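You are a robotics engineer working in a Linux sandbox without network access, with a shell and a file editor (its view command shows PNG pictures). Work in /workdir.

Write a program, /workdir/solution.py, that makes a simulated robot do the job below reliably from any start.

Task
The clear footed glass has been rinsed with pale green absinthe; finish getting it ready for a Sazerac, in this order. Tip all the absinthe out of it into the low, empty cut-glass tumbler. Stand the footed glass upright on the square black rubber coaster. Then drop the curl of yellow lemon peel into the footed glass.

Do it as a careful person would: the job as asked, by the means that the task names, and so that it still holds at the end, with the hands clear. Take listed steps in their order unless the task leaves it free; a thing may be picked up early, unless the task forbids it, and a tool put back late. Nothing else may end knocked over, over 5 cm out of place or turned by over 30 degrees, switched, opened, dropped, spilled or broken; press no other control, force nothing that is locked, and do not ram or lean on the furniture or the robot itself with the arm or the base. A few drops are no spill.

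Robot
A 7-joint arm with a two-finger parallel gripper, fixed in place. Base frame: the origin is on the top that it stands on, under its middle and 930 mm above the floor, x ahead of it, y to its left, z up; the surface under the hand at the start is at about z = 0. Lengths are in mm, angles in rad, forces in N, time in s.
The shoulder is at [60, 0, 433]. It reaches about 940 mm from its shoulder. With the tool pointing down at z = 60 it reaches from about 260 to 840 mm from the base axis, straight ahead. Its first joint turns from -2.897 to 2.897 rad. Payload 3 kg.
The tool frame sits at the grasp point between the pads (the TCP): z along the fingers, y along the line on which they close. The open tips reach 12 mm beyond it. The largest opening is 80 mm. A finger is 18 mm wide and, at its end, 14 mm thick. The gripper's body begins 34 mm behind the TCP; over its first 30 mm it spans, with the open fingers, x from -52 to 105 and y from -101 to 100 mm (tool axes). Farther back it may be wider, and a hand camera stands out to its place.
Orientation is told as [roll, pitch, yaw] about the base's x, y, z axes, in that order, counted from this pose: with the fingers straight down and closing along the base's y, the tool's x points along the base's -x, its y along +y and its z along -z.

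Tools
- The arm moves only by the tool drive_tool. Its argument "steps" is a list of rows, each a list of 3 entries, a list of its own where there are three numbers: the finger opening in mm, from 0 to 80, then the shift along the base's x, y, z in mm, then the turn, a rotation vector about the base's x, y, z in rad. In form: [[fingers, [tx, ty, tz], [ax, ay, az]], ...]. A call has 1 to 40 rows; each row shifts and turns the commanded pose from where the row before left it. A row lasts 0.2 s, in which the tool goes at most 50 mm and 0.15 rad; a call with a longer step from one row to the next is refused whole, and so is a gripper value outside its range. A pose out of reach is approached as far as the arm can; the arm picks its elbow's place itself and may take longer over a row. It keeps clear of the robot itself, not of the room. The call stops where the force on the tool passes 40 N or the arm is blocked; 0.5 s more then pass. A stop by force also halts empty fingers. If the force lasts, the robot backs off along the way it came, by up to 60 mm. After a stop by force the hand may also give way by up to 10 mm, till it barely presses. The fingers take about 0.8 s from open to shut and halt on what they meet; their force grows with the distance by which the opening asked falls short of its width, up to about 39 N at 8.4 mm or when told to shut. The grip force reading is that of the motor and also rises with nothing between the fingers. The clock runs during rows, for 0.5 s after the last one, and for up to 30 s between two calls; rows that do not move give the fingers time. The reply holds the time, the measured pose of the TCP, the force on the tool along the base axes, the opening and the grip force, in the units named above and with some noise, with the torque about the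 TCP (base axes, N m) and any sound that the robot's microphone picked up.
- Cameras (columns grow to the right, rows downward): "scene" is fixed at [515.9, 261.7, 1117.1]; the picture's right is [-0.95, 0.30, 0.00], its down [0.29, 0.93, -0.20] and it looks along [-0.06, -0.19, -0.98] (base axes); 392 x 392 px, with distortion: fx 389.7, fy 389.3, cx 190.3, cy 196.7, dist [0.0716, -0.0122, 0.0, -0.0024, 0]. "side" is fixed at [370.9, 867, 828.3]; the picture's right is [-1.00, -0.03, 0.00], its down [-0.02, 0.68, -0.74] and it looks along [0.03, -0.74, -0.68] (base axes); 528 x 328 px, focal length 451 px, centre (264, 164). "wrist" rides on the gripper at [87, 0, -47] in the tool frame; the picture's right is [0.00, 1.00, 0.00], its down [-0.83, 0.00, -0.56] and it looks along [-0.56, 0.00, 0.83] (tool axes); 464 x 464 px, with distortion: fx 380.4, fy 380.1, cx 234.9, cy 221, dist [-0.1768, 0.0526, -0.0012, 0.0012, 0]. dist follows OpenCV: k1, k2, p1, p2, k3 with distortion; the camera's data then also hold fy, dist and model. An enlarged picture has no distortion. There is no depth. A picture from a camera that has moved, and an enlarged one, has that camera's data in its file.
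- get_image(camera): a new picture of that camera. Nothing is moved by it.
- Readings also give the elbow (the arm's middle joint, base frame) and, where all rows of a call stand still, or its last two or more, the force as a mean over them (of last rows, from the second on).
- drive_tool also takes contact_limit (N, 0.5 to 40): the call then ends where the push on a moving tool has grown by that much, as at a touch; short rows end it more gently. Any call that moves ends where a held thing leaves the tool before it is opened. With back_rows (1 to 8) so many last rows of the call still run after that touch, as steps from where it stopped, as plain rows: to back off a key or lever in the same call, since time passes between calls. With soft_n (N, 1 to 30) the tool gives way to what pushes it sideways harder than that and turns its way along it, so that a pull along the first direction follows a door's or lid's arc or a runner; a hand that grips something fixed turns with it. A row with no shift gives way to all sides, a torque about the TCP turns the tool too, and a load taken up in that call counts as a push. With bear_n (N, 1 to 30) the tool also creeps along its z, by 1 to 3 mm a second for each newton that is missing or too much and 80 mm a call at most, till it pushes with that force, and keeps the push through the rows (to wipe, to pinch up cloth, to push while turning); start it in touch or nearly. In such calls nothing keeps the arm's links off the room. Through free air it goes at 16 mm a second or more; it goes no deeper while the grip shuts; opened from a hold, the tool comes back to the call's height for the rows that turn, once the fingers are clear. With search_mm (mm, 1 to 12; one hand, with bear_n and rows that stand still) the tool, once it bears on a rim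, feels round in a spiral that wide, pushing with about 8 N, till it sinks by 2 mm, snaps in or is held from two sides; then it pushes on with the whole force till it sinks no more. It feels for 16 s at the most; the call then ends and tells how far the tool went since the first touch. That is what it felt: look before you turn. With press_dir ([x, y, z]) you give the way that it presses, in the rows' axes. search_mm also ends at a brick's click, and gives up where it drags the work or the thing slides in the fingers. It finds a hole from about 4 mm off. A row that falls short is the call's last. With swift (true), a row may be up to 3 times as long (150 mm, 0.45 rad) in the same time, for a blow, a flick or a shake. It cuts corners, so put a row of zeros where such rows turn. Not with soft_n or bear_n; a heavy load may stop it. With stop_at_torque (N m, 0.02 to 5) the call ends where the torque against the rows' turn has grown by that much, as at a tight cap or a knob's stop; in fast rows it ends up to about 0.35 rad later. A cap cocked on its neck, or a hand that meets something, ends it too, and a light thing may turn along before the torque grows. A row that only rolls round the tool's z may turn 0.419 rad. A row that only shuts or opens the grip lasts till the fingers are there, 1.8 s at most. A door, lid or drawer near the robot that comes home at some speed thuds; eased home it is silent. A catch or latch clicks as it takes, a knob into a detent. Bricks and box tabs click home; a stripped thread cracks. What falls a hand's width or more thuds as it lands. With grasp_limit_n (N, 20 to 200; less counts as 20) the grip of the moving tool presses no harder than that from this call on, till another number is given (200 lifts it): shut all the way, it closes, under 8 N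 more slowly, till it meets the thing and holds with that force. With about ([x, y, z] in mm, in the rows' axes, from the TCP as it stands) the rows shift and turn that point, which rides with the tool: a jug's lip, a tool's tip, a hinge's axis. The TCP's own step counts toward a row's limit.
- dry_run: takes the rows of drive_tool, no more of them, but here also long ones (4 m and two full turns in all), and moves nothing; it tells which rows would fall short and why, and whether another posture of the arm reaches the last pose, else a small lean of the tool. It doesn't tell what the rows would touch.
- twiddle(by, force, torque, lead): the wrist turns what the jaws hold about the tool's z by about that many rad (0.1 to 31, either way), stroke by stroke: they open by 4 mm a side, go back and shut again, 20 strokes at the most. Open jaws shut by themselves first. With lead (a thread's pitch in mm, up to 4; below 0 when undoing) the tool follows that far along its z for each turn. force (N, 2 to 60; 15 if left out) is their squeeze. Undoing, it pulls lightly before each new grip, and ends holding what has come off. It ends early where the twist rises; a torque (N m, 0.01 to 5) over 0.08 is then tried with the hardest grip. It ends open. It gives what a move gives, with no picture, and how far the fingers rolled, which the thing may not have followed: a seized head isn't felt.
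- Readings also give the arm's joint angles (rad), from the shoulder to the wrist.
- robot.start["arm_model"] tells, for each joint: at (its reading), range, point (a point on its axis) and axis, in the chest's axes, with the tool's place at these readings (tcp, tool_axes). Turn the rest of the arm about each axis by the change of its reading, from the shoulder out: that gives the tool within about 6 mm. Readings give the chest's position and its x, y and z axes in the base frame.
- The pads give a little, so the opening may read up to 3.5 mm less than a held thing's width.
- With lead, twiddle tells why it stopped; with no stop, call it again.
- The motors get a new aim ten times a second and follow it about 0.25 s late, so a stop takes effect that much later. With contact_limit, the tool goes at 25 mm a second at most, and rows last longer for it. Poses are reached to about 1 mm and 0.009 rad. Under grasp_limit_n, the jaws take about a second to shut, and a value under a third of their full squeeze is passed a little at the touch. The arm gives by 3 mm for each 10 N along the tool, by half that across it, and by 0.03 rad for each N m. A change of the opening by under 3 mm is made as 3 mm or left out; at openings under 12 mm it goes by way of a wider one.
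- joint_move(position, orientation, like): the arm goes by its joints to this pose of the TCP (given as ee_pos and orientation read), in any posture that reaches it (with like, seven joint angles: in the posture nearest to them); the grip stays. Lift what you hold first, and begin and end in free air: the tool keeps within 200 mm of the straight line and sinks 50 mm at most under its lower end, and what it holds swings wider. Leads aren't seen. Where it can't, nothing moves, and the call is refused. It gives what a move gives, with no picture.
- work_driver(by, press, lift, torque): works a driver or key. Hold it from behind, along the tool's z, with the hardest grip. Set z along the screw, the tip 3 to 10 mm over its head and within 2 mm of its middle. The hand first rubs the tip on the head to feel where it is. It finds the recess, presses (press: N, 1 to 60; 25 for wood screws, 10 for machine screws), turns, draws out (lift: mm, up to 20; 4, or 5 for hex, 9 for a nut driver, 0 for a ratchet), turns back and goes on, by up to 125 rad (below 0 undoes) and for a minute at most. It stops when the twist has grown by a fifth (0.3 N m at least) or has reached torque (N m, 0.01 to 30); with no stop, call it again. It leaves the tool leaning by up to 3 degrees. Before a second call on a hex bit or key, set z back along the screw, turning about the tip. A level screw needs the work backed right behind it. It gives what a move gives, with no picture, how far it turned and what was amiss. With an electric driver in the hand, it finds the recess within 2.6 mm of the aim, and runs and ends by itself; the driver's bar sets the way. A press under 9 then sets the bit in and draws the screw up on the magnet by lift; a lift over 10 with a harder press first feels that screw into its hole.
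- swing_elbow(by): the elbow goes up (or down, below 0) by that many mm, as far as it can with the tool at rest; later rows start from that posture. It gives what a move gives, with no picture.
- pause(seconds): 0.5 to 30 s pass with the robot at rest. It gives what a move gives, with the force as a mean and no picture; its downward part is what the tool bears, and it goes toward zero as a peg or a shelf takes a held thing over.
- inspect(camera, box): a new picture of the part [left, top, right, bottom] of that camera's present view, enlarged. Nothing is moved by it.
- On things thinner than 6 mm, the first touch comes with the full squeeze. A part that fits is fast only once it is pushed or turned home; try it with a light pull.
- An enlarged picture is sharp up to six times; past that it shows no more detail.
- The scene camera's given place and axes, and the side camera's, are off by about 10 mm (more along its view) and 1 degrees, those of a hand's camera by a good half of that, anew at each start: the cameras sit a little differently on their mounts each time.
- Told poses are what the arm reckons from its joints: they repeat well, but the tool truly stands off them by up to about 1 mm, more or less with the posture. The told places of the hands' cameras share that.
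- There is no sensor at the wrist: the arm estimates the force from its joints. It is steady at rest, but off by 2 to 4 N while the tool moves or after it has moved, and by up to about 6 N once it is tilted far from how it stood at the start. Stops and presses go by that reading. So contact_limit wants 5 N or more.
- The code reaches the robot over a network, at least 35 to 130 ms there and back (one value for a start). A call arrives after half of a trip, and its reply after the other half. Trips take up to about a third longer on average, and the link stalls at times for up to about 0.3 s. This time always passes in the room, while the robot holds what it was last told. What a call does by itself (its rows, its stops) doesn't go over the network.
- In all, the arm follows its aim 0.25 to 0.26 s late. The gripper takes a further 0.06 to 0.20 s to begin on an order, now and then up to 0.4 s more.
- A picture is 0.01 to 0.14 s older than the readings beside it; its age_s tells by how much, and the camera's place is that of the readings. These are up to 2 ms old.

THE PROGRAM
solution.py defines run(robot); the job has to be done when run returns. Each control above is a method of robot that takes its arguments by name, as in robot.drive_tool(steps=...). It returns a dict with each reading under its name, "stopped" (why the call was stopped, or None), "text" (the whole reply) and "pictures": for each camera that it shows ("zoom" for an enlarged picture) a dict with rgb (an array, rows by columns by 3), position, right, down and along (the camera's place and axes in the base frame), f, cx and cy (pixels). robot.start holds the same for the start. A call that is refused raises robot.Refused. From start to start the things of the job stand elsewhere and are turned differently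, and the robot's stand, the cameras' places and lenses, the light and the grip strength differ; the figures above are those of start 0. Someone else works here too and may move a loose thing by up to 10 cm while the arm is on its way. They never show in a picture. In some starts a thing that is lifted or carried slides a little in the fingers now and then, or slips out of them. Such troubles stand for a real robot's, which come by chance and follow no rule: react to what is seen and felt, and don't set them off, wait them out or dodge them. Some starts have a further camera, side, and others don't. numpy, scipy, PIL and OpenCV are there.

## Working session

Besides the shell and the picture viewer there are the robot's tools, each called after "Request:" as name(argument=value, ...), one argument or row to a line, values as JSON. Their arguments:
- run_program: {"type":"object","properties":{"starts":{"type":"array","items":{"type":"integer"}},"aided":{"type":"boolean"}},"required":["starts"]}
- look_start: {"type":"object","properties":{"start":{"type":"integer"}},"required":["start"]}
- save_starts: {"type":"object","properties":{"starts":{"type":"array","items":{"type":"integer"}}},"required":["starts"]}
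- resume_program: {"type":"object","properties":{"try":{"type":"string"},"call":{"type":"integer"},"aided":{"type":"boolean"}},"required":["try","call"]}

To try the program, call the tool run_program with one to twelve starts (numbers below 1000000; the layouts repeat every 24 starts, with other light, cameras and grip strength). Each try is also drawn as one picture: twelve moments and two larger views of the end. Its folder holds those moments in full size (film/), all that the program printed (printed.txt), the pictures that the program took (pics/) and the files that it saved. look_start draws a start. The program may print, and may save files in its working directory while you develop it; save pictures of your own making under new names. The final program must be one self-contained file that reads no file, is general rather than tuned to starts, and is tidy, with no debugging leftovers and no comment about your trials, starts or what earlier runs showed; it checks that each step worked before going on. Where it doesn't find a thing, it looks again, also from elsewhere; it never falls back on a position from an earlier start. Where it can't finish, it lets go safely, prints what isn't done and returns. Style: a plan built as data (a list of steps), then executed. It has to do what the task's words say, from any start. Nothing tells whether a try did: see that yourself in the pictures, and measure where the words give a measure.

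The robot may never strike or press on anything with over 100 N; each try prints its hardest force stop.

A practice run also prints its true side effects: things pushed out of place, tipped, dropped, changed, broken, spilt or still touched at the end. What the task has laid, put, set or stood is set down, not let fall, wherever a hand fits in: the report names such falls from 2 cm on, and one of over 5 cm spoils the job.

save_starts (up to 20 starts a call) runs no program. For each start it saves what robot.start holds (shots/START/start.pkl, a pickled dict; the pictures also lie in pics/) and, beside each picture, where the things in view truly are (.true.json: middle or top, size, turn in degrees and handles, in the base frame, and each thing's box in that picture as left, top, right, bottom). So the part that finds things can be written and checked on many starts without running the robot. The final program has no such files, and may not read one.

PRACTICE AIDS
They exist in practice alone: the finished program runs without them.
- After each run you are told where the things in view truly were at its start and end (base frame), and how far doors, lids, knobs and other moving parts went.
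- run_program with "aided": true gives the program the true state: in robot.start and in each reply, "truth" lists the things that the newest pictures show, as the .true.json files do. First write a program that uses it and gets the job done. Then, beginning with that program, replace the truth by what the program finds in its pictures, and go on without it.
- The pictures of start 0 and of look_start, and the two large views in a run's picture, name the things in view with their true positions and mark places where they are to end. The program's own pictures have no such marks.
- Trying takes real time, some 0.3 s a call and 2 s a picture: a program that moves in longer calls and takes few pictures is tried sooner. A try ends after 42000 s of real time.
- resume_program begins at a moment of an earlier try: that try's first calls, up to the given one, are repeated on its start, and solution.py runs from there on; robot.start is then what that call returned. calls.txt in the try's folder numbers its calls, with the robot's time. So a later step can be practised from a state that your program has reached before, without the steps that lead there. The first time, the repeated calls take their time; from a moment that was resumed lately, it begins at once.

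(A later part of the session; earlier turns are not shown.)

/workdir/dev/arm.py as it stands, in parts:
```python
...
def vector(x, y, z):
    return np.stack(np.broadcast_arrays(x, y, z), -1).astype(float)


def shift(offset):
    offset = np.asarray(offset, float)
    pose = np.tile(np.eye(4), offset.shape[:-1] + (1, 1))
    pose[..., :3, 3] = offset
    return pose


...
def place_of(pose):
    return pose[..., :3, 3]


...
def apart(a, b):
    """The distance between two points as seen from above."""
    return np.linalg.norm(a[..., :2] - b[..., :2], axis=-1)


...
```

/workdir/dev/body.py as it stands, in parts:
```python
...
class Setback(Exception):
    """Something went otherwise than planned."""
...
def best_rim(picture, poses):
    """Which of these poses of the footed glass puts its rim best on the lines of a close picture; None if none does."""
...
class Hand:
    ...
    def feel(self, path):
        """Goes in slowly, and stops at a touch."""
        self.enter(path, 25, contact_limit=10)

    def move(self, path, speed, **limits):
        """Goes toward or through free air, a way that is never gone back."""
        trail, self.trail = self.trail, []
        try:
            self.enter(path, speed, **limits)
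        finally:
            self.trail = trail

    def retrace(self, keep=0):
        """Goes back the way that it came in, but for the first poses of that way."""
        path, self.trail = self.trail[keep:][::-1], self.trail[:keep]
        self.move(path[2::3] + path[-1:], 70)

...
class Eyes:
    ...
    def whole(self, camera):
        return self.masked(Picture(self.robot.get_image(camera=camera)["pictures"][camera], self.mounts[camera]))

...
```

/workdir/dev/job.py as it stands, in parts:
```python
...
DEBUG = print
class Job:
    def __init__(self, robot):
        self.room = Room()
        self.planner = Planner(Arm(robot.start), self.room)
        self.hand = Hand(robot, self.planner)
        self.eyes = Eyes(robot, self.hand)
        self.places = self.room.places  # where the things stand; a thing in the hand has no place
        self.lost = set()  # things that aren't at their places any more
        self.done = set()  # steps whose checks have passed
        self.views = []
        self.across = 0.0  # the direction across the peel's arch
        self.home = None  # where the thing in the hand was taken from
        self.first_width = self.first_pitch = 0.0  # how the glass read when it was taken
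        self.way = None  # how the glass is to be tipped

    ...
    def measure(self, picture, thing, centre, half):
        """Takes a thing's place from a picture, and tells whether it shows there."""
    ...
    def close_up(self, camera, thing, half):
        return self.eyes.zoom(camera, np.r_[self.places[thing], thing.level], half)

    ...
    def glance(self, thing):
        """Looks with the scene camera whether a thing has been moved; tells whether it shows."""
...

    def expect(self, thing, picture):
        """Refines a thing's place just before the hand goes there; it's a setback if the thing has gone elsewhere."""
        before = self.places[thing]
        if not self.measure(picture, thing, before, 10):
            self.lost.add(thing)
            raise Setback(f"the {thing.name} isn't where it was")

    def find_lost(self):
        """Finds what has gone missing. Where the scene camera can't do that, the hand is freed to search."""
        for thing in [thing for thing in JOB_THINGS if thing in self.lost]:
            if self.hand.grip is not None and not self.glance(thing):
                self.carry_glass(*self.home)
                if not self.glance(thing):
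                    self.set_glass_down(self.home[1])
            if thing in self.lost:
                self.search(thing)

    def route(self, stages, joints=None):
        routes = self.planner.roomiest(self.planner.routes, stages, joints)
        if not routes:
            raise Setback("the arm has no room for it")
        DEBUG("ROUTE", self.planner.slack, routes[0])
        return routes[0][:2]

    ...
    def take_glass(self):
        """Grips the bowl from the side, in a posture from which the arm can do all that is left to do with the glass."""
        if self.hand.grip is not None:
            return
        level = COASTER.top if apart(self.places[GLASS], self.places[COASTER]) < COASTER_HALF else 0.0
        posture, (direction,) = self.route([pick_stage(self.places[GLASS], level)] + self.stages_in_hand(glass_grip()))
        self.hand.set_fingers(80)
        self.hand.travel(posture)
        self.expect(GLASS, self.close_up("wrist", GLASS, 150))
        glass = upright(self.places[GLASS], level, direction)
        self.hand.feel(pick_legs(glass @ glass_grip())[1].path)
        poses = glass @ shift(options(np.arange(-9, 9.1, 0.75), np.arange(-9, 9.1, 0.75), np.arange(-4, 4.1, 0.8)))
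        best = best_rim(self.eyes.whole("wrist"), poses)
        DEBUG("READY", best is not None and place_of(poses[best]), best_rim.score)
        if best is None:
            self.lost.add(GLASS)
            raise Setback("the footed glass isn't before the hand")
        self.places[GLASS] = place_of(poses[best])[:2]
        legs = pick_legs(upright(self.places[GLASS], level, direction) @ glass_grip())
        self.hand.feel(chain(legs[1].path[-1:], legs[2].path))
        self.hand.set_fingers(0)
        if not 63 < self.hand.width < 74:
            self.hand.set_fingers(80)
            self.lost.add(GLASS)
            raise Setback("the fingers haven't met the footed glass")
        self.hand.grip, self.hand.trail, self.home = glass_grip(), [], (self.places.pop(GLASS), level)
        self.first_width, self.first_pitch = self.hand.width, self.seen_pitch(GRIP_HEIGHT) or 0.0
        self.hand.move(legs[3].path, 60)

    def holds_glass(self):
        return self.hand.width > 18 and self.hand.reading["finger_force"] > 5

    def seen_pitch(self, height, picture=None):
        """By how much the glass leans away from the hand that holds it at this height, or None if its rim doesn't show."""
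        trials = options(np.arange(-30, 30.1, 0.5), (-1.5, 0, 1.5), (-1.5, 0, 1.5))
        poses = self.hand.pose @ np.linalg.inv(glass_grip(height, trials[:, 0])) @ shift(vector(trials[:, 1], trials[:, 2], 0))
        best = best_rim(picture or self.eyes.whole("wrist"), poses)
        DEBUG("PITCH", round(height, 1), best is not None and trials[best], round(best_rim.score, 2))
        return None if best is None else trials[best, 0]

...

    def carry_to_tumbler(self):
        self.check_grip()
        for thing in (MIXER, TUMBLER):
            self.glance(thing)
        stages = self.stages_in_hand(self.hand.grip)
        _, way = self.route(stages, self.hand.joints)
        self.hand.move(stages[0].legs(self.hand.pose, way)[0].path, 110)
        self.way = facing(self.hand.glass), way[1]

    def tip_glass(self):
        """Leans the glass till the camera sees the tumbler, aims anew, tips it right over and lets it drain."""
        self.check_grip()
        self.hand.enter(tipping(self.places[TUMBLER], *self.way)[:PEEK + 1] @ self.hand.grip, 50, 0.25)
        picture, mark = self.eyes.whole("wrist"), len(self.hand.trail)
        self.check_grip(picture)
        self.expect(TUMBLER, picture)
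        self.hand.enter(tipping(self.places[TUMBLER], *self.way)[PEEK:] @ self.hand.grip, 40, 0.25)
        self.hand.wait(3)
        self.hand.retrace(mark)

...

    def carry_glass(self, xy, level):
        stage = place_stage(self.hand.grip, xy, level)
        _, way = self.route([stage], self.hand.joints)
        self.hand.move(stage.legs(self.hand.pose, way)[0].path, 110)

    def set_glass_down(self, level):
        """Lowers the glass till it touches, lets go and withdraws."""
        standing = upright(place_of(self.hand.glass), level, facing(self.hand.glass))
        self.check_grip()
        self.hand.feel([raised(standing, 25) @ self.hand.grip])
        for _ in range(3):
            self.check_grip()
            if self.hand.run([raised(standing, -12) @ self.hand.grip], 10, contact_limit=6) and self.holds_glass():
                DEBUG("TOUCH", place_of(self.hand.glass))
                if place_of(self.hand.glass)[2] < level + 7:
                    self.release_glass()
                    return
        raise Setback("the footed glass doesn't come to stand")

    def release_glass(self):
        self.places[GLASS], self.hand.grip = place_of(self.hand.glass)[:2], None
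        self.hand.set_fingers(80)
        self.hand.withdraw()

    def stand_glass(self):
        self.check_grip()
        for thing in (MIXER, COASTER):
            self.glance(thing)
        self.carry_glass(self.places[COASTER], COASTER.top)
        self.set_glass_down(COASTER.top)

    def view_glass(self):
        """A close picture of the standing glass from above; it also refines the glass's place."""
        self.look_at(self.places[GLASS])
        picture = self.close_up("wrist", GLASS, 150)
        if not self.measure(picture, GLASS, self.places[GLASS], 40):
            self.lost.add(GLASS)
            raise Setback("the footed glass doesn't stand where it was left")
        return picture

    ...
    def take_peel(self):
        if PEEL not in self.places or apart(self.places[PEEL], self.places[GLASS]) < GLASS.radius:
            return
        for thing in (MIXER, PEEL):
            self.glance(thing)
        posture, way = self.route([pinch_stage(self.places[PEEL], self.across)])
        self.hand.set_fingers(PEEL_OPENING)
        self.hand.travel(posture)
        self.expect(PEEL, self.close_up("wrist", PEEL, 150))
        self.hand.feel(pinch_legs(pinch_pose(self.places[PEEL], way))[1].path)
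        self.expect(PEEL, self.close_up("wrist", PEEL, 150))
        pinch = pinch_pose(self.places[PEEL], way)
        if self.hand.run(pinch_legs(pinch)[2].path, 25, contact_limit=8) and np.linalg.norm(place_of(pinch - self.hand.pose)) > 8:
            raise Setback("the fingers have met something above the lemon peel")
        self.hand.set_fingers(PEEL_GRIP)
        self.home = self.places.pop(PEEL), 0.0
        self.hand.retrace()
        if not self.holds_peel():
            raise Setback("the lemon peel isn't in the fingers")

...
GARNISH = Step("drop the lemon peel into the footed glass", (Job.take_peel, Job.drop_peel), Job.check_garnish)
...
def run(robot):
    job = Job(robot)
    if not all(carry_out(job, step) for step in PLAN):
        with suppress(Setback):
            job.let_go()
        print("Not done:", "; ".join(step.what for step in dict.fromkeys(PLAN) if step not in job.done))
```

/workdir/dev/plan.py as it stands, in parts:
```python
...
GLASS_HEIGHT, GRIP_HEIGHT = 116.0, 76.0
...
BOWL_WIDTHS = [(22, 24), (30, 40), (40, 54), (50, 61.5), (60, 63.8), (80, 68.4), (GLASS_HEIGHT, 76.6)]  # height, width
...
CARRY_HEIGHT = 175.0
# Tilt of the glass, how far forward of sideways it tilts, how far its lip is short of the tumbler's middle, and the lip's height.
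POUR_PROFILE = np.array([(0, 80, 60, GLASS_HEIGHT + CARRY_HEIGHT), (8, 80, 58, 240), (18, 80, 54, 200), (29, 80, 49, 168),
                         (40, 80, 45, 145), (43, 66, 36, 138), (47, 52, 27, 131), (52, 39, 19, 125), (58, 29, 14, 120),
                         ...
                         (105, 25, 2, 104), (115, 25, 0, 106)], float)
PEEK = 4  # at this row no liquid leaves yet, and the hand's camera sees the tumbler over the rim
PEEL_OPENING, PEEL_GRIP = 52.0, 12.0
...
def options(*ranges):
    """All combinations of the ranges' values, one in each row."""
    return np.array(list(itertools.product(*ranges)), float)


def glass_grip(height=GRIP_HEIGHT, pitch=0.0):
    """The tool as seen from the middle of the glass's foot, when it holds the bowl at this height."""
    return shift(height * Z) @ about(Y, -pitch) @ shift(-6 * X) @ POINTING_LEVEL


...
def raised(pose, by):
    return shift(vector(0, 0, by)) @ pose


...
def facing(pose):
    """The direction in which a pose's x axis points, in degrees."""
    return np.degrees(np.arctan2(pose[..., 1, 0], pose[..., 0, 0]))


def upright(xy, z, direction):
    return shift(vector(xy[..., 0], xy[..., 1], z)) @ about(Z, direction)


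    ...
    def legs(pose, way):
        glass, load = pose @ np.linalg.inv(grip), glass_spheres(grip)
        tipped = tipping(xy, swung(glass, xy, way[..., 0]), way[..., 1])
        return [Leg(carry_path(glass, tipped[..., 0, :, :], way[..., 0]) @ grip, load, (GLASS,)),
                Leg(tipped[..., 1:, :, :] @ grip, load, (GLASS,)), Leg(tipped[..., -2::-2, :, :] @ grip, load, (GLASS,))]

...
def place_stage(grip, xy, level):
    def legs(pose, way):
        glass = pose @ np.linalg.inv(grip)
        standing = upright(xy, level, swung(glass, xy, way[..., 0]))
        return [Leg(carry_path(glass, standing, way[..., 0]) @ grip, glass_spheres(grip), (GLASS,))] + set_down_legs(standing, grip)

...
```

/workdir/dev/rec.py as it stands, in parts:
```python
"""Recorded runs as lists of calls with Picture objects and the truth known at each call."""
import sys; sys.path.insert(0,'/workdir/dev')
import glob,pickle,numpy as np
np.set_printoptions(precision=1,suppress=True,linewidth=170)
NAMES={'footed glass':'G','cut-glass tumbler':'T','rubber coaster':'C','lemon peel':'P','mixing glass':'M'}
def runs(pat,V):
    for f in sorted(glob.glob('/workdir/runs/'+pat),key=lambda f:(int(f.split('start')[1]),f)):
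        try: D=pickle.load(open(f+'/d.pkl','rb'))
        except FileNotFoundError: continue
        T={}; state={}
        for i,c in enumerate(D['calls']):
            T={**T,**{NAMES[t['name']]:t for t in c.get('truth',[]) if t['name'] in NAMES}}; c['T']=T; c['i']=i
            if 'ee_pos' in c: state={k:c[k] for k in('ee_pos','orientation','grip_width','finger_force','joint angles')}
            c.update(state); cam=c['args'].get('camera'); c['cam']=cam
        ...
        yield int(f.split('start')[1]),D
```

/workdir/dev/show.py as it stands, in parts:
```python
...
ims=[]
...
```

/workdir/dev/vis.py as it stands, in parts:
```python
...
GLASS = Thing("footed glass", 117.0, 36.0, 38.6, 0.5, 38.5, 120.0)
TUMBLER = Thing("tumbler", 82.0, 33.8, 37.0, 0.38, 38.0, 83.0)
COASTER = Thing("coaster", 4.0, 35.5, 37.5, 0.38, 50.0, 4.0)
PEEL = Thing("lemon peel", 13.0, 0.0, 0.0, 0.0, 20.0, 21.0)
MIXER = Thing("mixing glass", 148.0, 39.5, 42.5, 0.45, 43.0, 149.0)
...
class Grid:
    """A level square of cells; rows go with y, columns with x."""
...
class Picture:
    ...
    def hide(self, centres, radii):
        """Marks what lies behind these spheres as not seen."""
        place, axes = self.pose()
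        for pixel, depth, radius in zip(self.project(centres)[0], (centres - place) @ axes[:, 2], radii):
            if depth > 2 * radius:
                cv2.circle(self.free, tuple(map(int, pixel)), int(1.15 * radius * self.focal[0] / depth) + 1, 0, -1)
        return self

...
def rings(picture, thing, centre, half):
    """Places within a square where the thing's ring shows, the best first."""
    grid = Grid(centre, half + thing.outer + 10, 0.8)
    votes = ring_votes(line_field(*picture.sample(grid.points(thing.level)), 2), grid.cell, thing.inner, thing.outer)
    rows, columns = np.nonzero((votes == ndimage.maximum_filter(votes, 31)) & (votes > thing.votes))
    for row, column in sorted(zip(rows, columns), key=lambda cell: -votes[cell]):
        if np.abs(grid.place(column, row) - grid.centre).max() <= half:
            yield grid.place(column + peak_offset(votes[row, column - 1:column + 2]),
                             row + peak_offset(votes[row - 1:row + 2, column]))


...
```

```bash
cd /workdir/dev; cat > ed.py <<'EOF'
def sub(f,a,b):
    s=open(f).read(); assert s.count(a)==1,(f,a,s.count(a)); open(f,'w').write(s.replace(a,b))
def between(f,a,b,new):
    s=open(f).read(); assert s.count(a)==1,(f,a,s.count(a)); i=s.index(a); j=s.index(b,i); open(f,'w').write(s[:i]+new+s[j:])
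EOF
python3 - <<'EOF'
from ed import *
sub('vis.py','''    grid = Grid(centre, half + thing.outer + 10, 0.8)
''','''    pixel = np.linalg.norm(np.r_[centre, thing.level] - picture.told_place) / picture.focal[0]
    grid = Grid(centre, half + thing.outer + 10, np.clip(pixel, 0.45, 0.8))
''')
sub('vis.py','depth > 2 * radius','depth > 3.2 * radius')
between('plan.py','POUR_PROFILE = np','PEEK = 4','''POUR_PROFILE = np.array([(0, 80, 66, GLASS_HEIGHT + CARRY_HEIGHT), (8, 80, 65, 240), (18, 80, 64, 200), (29, 80, 63, 168),
                         (40, 80, 62, 145), (42, 66, 47, 139), (46, 52, 32, 132), (51, 39, 21, 126), (57, 29, 15, 120),
                         (64, 25, 12, 116), (70, 25, 11, 113), (78, 25, 9, 109), (86, 25, 7, 106), (95, 25, 5, 104),
                         (105, 25, 2, 104), (115, 25, 0, 106)], float)
''')
between('job.py','    def expect(','    def find_lost','''    def expect(self, thing, half):
        """Refines a thing's place just before the hand goes there; it's a setback if the thing has gone elsewhere."""
        before = self.places[thing]
        if not self.measure(self.close_up("wrist", thing, half), thing, before, half - 35):
            self.lost.add(thing)
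            raise Setback(f"the {thing.name} isn't where it was")
        if apart(before, self.places[thing]) > 10:
            raise Setback(f"the {thing.name} has been moved")

''')
s=open('job.py').read()
s=s.replace('self.expect(GLASS, self.close_up("wrist", GLASS, 150))','self.expect(GLASS, 150)').replace('self.expect(PEEL, self.close_up("wrist", PEEL, 150))','self.expect(PEEL, 150)')
open('job.py','w').write(s)
sub('job.py','''                self.carry_glass(*self.home)
                if not self.glance(thing):
                    self.set_glass_down(self.home[1])
''','''                self.carry_glass(*self.home)
                if not self.glance(thing):
                    self.put_glass(*self.home)
''')
sub('job.py','''        self.first_width = self.first_pitch = 0.0  # how the glass read when it was taken
''','''        self.first_width = 0.0  # the fingers' opening when they took the glass
        self.pitch = 0.0  # by how much the glass leans away from the hand
''')
sub('job.py','''        self.first_width, self.first_pitch = self.hand.width, self.seen_pitch(GRIP_HEIGHT) or 0.0
''','''        self.first_width, self.pitch = self.hand.width, 0.0
''')
between('job.py','    def seen_pitch','    def carry_to_tumbler','''    def feel_grip(self):
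        """Notes, by the bowl's taper, at which height the fingers hold the glass now."""
        if not self.holds_glass():
            raise Setback("the footed glass has slipped out of the fingers")
        heights, widths = np.array(BOWL_WIDTHS).T
        height = np.interp(np.interp(GRIP_HEIGHT, heights, widths) + self.hand.width - self.first_width, widths, heights)
        self.hand.grip = glass_grip(height, self.pitch)
        return height

    def check_grip(self):
        """Notes how the glass sits in the fingers; a lean too small to tell from its rim counts as none."""
        trials = options(np.arange(-35, 35.1, 0.5), (-1.5, 0, 1.5), (-1.5, 0, 1.5))
        grips = glass_grip(self.feel_grip(), trials[:, 0])
        poses = self.hand.pose @ np.linalg.inv(grips) @ shift(vector(trials[:, 1], trials[:, 2], 0))
        best = best_rim(self.eyes.whole("wrist"), poses)
        DEBUG("PITCH", round(self.feel_grip(), 1), best is not None and trials[best], round(best_rim.score, 2))
        if best is not None:
            self.pitch = trials[best, 0] if abs(trials[best, 0]) > 9 else 0.0
            self.feel_grip()

''')
sub('job.py','''        picture, mark = self.eyes.whole("wrist"), len(self.hand.trail)
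        self.check_grip(picture)
        self.expect(TUMBLER, picture)
''','''        mark = len(self.hand.trail)
        self.check_grip()
        self.expect(TUMBLER, 70)
''')
sub('job.py','''        self.check_grip(picture)
        self.hand.retrace()
''','''        self.feel_grip()
        self.hand.retrace()
''')
between('job.py','    def carry_glass','    def release_glass','''    def carry_glass(self, xy, level):
        self.check_grip()
        stage = place_stage(self.hand.grip, xy, level)
        _, way = self.route([stage], self.hand.joints)
        self.hand.move(stage.legs(self.hand.pose, way)[0].path, 110)

    def put_glass(self, xy, level):
        """Carries the glass over a place, corrects for what it has slid on the way, and sets it down."""
        for _ in range(2):
            self.carry_glass(xy, level)
        self.set_glass_down(level)

    def set_glass_down(self, level):
        """Lowers the glass till it touches, lets go and withdraws."""
        standing = upright(place_of(self.hand.glass), level, facing(self.hand.glass))
        self.hand.feel([raised(standing, 25) @ self.hand.grip])
        for _ in range(3):
            touched = self.hand.run([raised(standing, -15) @ self.hand.grip], 10, contact_limit=6)
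            self.feel_grip()
            DEBUG("TOUCH", place_of(self.hand.glass))
            if touched and place_of(self.hand.glass)[2] < level + 9:
                self.release_glass()
                return
        raise Setback("the footed glass doesn't come to stand")

''')
between('job.py','    def stand_glass','    def view_glass','''    def stand_glass(self):
        for thing in (MIXER, COASTER):
            self.glance(thing)
        self.put_glass(self.places[COASTER], COASTER.top)

''')
EOF
python3 -c "import job"
```

```text
(no output)
```

Request:
run_program(
  starts=[2,8,9,10,13,15],
  aided=true,
)

```text
start 2: the program ran to its end; ended at 180 s after 120 calls; force stops 0; side effects: none; picture: runs/013_start2/film.png
truly, at the start (base frame, mm): footed glass middle [79.0, 664.0, 58.0], turned 90.0 degrees; cut-glass tumbler middle [200.0, 266.0, 42.0], turned -28.0 degrees; rubber coaster middle [519.0, 653.0, 2.0], turned 91.0 degrees; lemon peel middle [200.0, 731.0, 13.0]; ice cube middle [480.0, 512.0, 105.0], turned -52.0 degrees; ice cube middle [461.0, 504.0, 91.0], turned -155.0 degrees; ice cube middle [490.0, 494.0, 90.0], turned -63.0 degrees; mixing glass middle [481.0, 513.0, 75.0], turned -90.0 degrees; bar spoon middle [468.0, 314.0, 8.0], turned 175.0 degrees; gift box lid middle [442.0, 48.0, 123.0], turned to -0.0 degrees (shut 0.0, open 170.0); julep strainer middle [479.0, 256.0, 11.0], turned -94.0 degrees
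truly, at the end (base frame, mm): footed glass middle [517.0, 651.0, 62.0], turned -36.0 degrees; cut-glass tumbler middle [200.0, 266.0, 42.0], turned -28.0 degrees; rubber coaster middle [519.0, 653.0, 2.0], turned 91.0 degrees; lemon peel middle [508.0, 649.0, 58.0]; ice cube middle [480.0, 512.0, 105.0], turned -52.0 degrees; ice cube middle [461.0, 504.0, 91.0], turned -155.0 degrees; ice cube middle [490.0, 494.0, 90.0], turned -63.0 degrees; mixing glass middle [481.0, 513.0, 75.0], turned -90.0 degrees; bar spoon middle [468.0, 314.0, 8.0], turned 175.0 degrees; julep strainer middle [479.0, 256.0, 11.0], turned -94.0 degrees
truly, parts that move: gift box lid turns from 0 (shut) to 170 (open) degrees: -0 at the start, -0 to -0 on the way, -0 at the end; right bar cupboard drawer slides from 0 (shut) to 455 (open) mm: 0 at the start, 0 to 0 on the way, 0 at the end; atomiser button slides from 0 (shut) to 4 (open) mm: -0 at the start, -0 to -0 on the way, -0 at the end

start 8: the program ran to its end; ended at 176 s after 115 calls; force stops 0; side effects: none; picture: runs/013_start8/film.png
truly, at the start (base frame, mm): footed glass middle [489.0, 460.0, 58.0], turned 149.0 degrees; cut-glass tumbler middle [318.0, 167.0, 42.0], turned -158.0 degrees; rubber coaster middle [291.0, -17.0, 2.0], turned -153.0 degrees; lemon peel middle [658.0, 375.0, 13.0]
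truly, at the end (base frame, mm): footed glass middle [292.0, -14.0, 62.0], turned -96.0 degrees; cut-glass tumbler middle [318.0, 167.0, 42.0], turned -158.0 degrees; rubber coaster middle [291.0, -17.0, 2.0], turned -153.0 degrees; lemon peel middle [300.0, -12.0, 58.0]; gift box lid middle [347.0, -279.0, 123.0], turned to -0.0 degrees (shut 0.0, open 170.0); ice cube middle [594.0, 13.0, 91.0], turned 160.0 degrees; ice cube middle [614.0, 6.0, 105.0], turned -97.0 degrees; ice cube middle [608.0, -14.0, 90.0], turned -108.0 degrees; hip flask cap middle [268.0, -258.0, 92.0], turned -147.0 degrees; mixing glass middle [615.0, 6.0, 75.0], turned -135.0 degrees; julep strainer middle [520.0, -158.0, 11.0], turned -139.0 degrees; playing card box middle [397.0, -270.0, 46.0], turned -94.0 degrees; cream gift box middle [347.0, -281.0, 61.0], turned -94.0 degrees; round hip flask middle [268.0, -258.0, 48.0], turned -147.0 degrees; bar spoon middle [553.0, -108.0, 8.0], turned 130.0 degrees; green bottle cap middle [222.0, -304.0, 93.0], turned -135.0 degrees
truly, parts that move: gift box lid turns from 0 (shut) to 170 (open) degrees: -0 at the start, -0 to -0 on the way, -0 at the end

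start 9: the program ran to its end; ended at 170 s after 116 calls; force stops 0; side effects: none; picture: runs/013_start9/film.png
truly, at the start (base frame, mm): footed glass middle [452.0, 286.0, 58.0], turned -103.0 degrees; cut-glass tumbler middle [116.0, 420.0, 42.0], turned 99.0 degrees; rubber coaster middle [284.0, 504.0, 2.0], turned 61.0 degrees; lemon peel middle [375.0, 49.0, 13.0]; ice cube middle [192.0, 175.0, 105.0], turned 173.0 degrees; ice cube middle [200.0, 195.0, 91.0], turned 70.0 degrees; ice cube middle [172.0, 181.0, 90.0], turned 162.0 degrees; mixing glass middle [192.0, 174.0, 75.0], turned 135.0 degrees
truly, at the end (base frame, mm): footed glass middle [285.0, 505.0, 62.0], turned -79.0 degrees; cut-glass tumbler middle [116.0, 420.0, 42.0], turned 99.0 degrees; rubber coaster middle [284.0, 504.0, 2.0], turned 61.0 degrees; lemon peel middle [279.0, 506.0, 53.0]; ice cube middle [200.0, 195.0, 91.0], turned 70.0 degrees; ice cube middle [192.0, 175.0, 105.0], turned 173.0 degrees; ice cube middle [172.0, 181.0, 90.0], turned 162.0 degrees; mixing glass middle [192.0, 174.0, 75.0], turned 135.0 degrees
truly, parts that move: atomiser button slides from 0 (shut) to 4 (open) mm: -0 at the start, -0 to -0 on the way, -0 at the end; gift box lid turns from 0 (shut) to 170 (open) degrees: -0 at the start, -0 to -0 on the way, -0 at the end; right bar cupboard drawer slides from 0 (shut) to 455 (open) mm: 0 at the start, 0 to 0 on the way, 0 at the end

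start 10: the program ran to its end; ended at 175 s after 113 calls; force stops 0; side effects: none; picture: runs/013_start10/film.png
truly, at the start (base frame, mm): footed glass middle [260.0, -372.0, 58.0], turned -50.0 degrees; cut-glass tumbler middle [449.0, -186.0, 42.0], turned 141.0 degrees; rubber coaster middle [324.0, -211.0, 2.0], turned -158.0 degrees; lemon peel middle [191.0, 22.0, 13.0]; ice cube middle [456.0, -22.0, 105.0], turned -7.0 degrees; ice cube middle [476.0, -28.0, 90.0], turned -18.0 degrees; ice cube middle [448.0, -41.0, 91.0], turned -110.0 degrees; mixing glass middle [456.0, -20.0, 75.0], turned -45.0 degrees; bar spoon middle [674.0, -83.0, 8.0], turned -140.0 degrees; julep strainer middle [724.0, -117.0, 11.0], turned -49.0 degrees
truly, at the end (base frame, mm): footed glass middle [325.0, -208.0, 62.0], turned 172.0 degrees; cut-glass tumbler middle [449.0, -186.0, 42.0], turned 141.0 degrees; rubber coaster middle [324.0, -211.0, 2.0], turned -158.0 degrees; lemon peel middle [331.0, -210.0, 58.0]; ice cube middle [448.0, -41.0, 91.0], turned -110.0 degrees; ice cube middle [456.0, -22.0, 105.0], turned -7.0 degrees; ice cube middle [476.0, -28.0, 90.0], turned -18.0 degrees; mixing glass middle [456.0, -20.0, 75.0], turned -45.0 degrees

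start 13: the program ran to its end; ended at 167 s after 115 calls; force stops 0; side effects: none; picture: runs/013_start13/film.png
truly, at the start (base frame, mm): footed glass middle [330.0, 557.0, 58.0], turned 51.0 degrees; cut-glass tumbler middle [244.0, 426.0, 42.0], turned -107.0 degrees; rubber coaster middle [198.0, 263.0, 2.0], turned -176.0 degrees; lemon peel middle [517.0, 446.0, 13.0]; ice cube middle [489.0, 165.0, 105.0], turned -97.0 degrees; ice cube middle [469.0, 172.0, 91.0], turned 160.0 degrees; ice cube middle [482.0, 145.0, 90.0], turned -108.0 degrees; mixing glass middle [490.0, 165.0, 75.0], turned -135.0 degrees
truly, at the end (base frame, mm): footed glass middle [193.0, 262.0, 62.0], turned 107.0 degrees; cut-glass tumbler middle [244.0, 426.0, 42.0], turned -107.0 degrees; rubber coaster middle [198.0, 263.0, 2.0], turned -176.0 degrees; lemon peel middle [195.0, 272.0, 57.0]; ice cube middle [489.0, 165.0, 105.0], turned -97.0 degrees; ice cube middle [482.0, 145.0, 90.0], turned -108.0 degrees; mixing glass middle [490.0, 165.0, 75.0], turned -135.0 degrees
truly, parts that move: second left bar cupboard drawer slides from 0 (shut) to 455 (open) mm: 0 at the start, 0 to 0 on the way, 0 at the end; right bar cupboard drawer slides from 0 (shut) to 455 (open) mm: 0 at the start, 0 to 0 on the way, 0 at the end

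start 15: the program ran to its end; ended at 182 s after 112 calls; force stops 0; side effects: none; picture: runs/013_start15/film.png
truly, at the start (base frame, mm): footed glass middle [317.0, -127.0, 58.0], turned -103.0 degrees; cut-glass tumbler middle [383.0, -504.0, 42.0], turned 74.0 degrees; rubber coaster middle [443.0, 38.0, 2.0], turned 94.0 degrees; lemon peel middle [226.0, -13.0, 13.0]
truly, at the end (base frame, mm): footed glass middle [438.0, 42.0, 62.0], turned -118.0 degrees; cut-glass tumbler middle [383.0, -504.0, 42.0], turned 74.0 degrees; rubber coaster middle [442.0, 38.0, 2.0], turned 94.0 degrees; lemon peel middle [445.0, 32.0, 53.0]; ice cube middle [600.0, -62.0, 105.0], turned -7.0 degrees; ice cube middle [592.0, -81.0, 91.0], turned -110.0 degrees; soda bottle cap middle [256.0, 308.0, 270.0], turned -45.0 degrees; ice cube middle [620.0, -68.0, 90.0], turned -18.0 degrees; mixing glass middle [600.0, -61.0, 75.0], turned -45.0 degrees; atomiser cap middle [356.0, 305.0, 111.0], turned -45.0 degrees; atomiser button middle [356.0, 305.0, 113.0], slid to -0.0 (shut 0.0, open 4.0); soda water bottle middle [256.0, 308.0, 140.0], turned -45.0 degrees; small white dish middle [427.0, 265.0, 10.0], turned -45.0 degrees; absinthe atomiser middle [356.0, 305.0, 53.0], turned -45.0 degrees
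truly, parts that move: atomiser button slides from 0 (shut) to 4 (open) mm: -0 at the start, -0 to -0 on the way, -0 at the end
```

```bash
cd /workdir
for d in runs/013_*; do echo $d $(grep -h -E "^(POOL|UNDER|HELD|GARNISH|TOUCH|READY|PITCH)" $d/log.txt | python3 -c "
import sys,re
for l in sys.stdin:
    w=l.split()[0]; n=[float(x) for x in re.findall(r'-?\d+\.?\d*',l)]
    print({'POOL':lambda:'pool%.2f'%n[0],'UNDER':lambda:'under%.2f'%(n[2] if len(n)>3 else n[0]),'HELD':lambda:'held%.2f'%n[0],'GARNISH':lambda:'garn%.2f'%n[0],'TOUCH':lambda:'touch%.1f'%n[2],'READY':lambda:'ready%.2f'%n[-1],'PITCH':lambda:'p(%.0f,%.0f,%.2f)'%(n[0],n[1],n[-1])}[w](),end=' ')
") $(grep ROUTE $d/log.txt | sed -E 's/ROUTE ([0-9]+).*float64\(([0-9]+).*/\1:\2/'); done > /tmp/x; cat /tmp/x; cat > dev/sc.sh <<'EOF'
for d in /workdir/runs/$1; do echo ${d##*start} $(grep -h -E "^(POOL|UNDER|HELD|GARNISH|TOUCH|READY|PITCH)" $d/log.txt | python3 -c "
import sys,re
for l in sys.stdin:
    w=l.split()[0]; n=[float(x) for x in re.findall(r'-?\d+\.?\d*',l)]
    print({'POOL':lambda:'pool%.2f'%n[0],'UNDER':lambda:'under%.2f'%(n[2] if len(n)>3 else n[0]),'HELD':lambda:'held%.2f'%n[0],'GARNISH':lambda:'garn%.2f'%n[0],'TOUCH':lambda:'touch%.1f'%n[2],'READY':lambda:'ready%.2f'%n[-1],'PITCH':lambda:'p(%.0f,%.0f,%.2f)'%(n[0],n[1],n[-1])}[w](),end=' ')
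") $(grep ROUTE $d/log.txt | sed -E 's/ROUTE ([0-9]+).*float64\(([0-9]+).*/\1:\2/'); done
EOF
python3 dev/grips.py '013_*'; python3 dev/show.py 013_start15 48 200 300
```

```text
runs/013_start10 ready0.90 p(76,-4,0.94) p(72,3,0.72) p(72,1,0.81) pool0.00 p(66,-3,0.65) p(66,-5,0.68) touch10.2 under0.51 held0.40 held0.41 garn0.33 under0.49 0:8 0:5 0:2 0:2 0:8 0:4
runs/013_start13 ready0.89 p(76,0,0.88) p(76,0,0.88) p(76,-0,0.78) pool0.00 p(75,0,0.82) p(75,0,0.80) touch4.4 under0.51 held0.15 held0.18 garn0.09 under0.51 0:8 0:4 0:1 0:1 0:0 0:5
runs/013_start15 ready0.79 p(76,-2,0.79) p(73,3,0.62) p(73,2,0.79) pool0.00 p(66,-0,0.54) p(62,-0,0.54) touch9.1 under0.42 held0.28 held0.30 garn0.03 under0.38 0:6 0:4 0:3 0:4 0:3 0:5
runs/013_start2 ready0.86 p(76,-4,0.94) p(76,-2,0.89) p(76,-2,0.83) pool0.00 p(76,-3,0.74) p(76,-3,0.80) touch3.6 under0.34 held0.19 held0.24 garn0.32 under0.34 0:21 0:19 0:15 0:14 0:1 0:4
runs/013_start8 ready0.85 p(76,-1,0.89) p(76,0,0.83) p(76,-1,0.77) pool0.00 p(76,0,0.73) p(76,-4,0.80) touch3.6 under0.45 held0.12 held0.21 garn0.31 under0.44 0:9 0:7 0:5 0:4 0:0 0:8
runs/013_start9 ready0.91 p(76,-5,0.92) p(76,-1,0.80) p(76,-2,0.86) pool0.00 p(76,-3,0.70) p(76,-2,0.80) touch3.1 under0.54 held0.18 held0.21 garn0.02 under0.48 0:6 0:4 0:1 0:0 0:1 0:3
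2 tak(-3,-2,0,t-0,w80.1) tak(-3,-1,0,t-0,w68.4) tak(-3,-1,0,t1,w68.4) car(-3,0,1,t-0,w68.4) tip(-2,1,0,t0,w68.4) tip(-2,0,1,t0,w68.4) tip(-3,0,1,t-0,w68.4) tip(-3,-0,1,t1,w68.4) tip(-2,1,1,t-0,w68.4) che(-2,1,1,t-0,w68.4) sta(-2,-0,1,t-0,w68.4) sta(-2,-0,1,t-0,w68.4) sta(-2,-0,1,t-0,w68.4) sta(-2,-1,0,t-0,w68.4) sta(-2,-1,0,t-0,w80.1)
8 tak(-1,1,1,t-0,w79.9) tak(-2,1,0,t-0,w68.6) tak(-2,0,1,t1,w68.6) car(-1,-1,1,t1,w68.6) tip(-1,-1,2,t-0,w68.6) tip(-1,0,2,t0,w68.5) tip(-1,-0,2,t-0,w68.5) tip(-1,-0,2,t-0,w68.5) tip(-0,-0,1,t-1,w68.5) che(-1,-1,1,t1,w68.5) sta(-1,-0,1,t1,w68.5) sta(-1,-0,1,t-0,w68.5) sta(-1,-1,1,t1,w68.5) sta(-1,-0,1,t-0,w68.5) sta(-1,-1,1,t-0,w79.5)
9 tak(-1,1,1,t-0,w80.0) tak(-1,1,1,t-0,w68.8) tak(-0,1,1,t-0,w68.8) car(-0,0,1,t-0,w68.8) tip(-0,0,2,t-0,w68.8) tip(-1,-1,2,t0,w68.8) tip(-1,0,2,t0,w68.8) tip(-1,-0,2,t0,w68.8) tip(-0,0,2,t-0,w68.8) che(0,0,2,t-0,w68.8) sta(0,0,1,t-0,w68.8) sta(0,1,1,t-0,w68.8) sta(-0,1,1,t-0,w68.8) sta(-0,0,1,t-0,w68.8) sta(-0,0,1,t-0,w80.0)
10 tak(-1,-0,0,t-0,w79.9) tak(-1,-0,1,t-0,w68.6) tak(-1,-0,1,t-0,w68.6) car(1,-0,3,t1,w67.7) tip(1,-0,3,t0,w67.7) tip(4,-0,8,t-4,w66.3) tip(4,1,8,t-4,w66.3) tip(4,1,8,t-4,w66.3) tip(4,0,9,t-7,w66.3) che(4,0,8,t7,w66.3) sta(4,1,8,t6,w66.3) sta(4,1,8,t7,w66.3) sta(4,-0,10,t5,w65.7) sta(4,0,9,t5,w65.7) sta(3,0,6,t-0,w79.9)
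13 tak(4,2,0,t-0,w80.0) tak(4,1,0,t-0,w67.8) tak(4,1,1,t-0,w67.8) car(4,1,0,t-0,w67.8) tip(3,0,1,t0,w67.8) tip(4,-1,1,t-0,w67.6) tip(4,-1,1,t0,w67.6) tip(3,-1,1,t0,w67.6) tip(4,-0,1,t-1,w67.6) che(4,1,0,t-1,w67.6) sta(3,1,1,t-0,w67.6) sta(3,1,1,t-0,w67.6) sta(3,1,0,t-0,w67.6) sta(3,1,0,t-0,w67.6) sta(3,1,0,t-0,w79.6)
15 tak(-1,1,-1,t-0,w80.0) tak(-0,1,-1,t-0,w68.6) tak(-0,-1,-0,t-0,w68.6) car(0,1,1,t1,w67.9) tip(1,1,1,t1,w67.9) tip(2,1,4,t-3,w67.1) tip(3,1,3,t-3,w67.1) tip(3,1,3,t-3,w67.1) tip(3,-0,7,t-4,w66.3) che(4,0,7,t4,w66.3) sta(3,-0,9,t2,w65.5) sta(3,-0,9,t2,w65.5) sta(3,-0,9,t2,w65.5) sta(2,-0,9,t1,w65.5) sta(1,6,8,t-0,w80.0)
```

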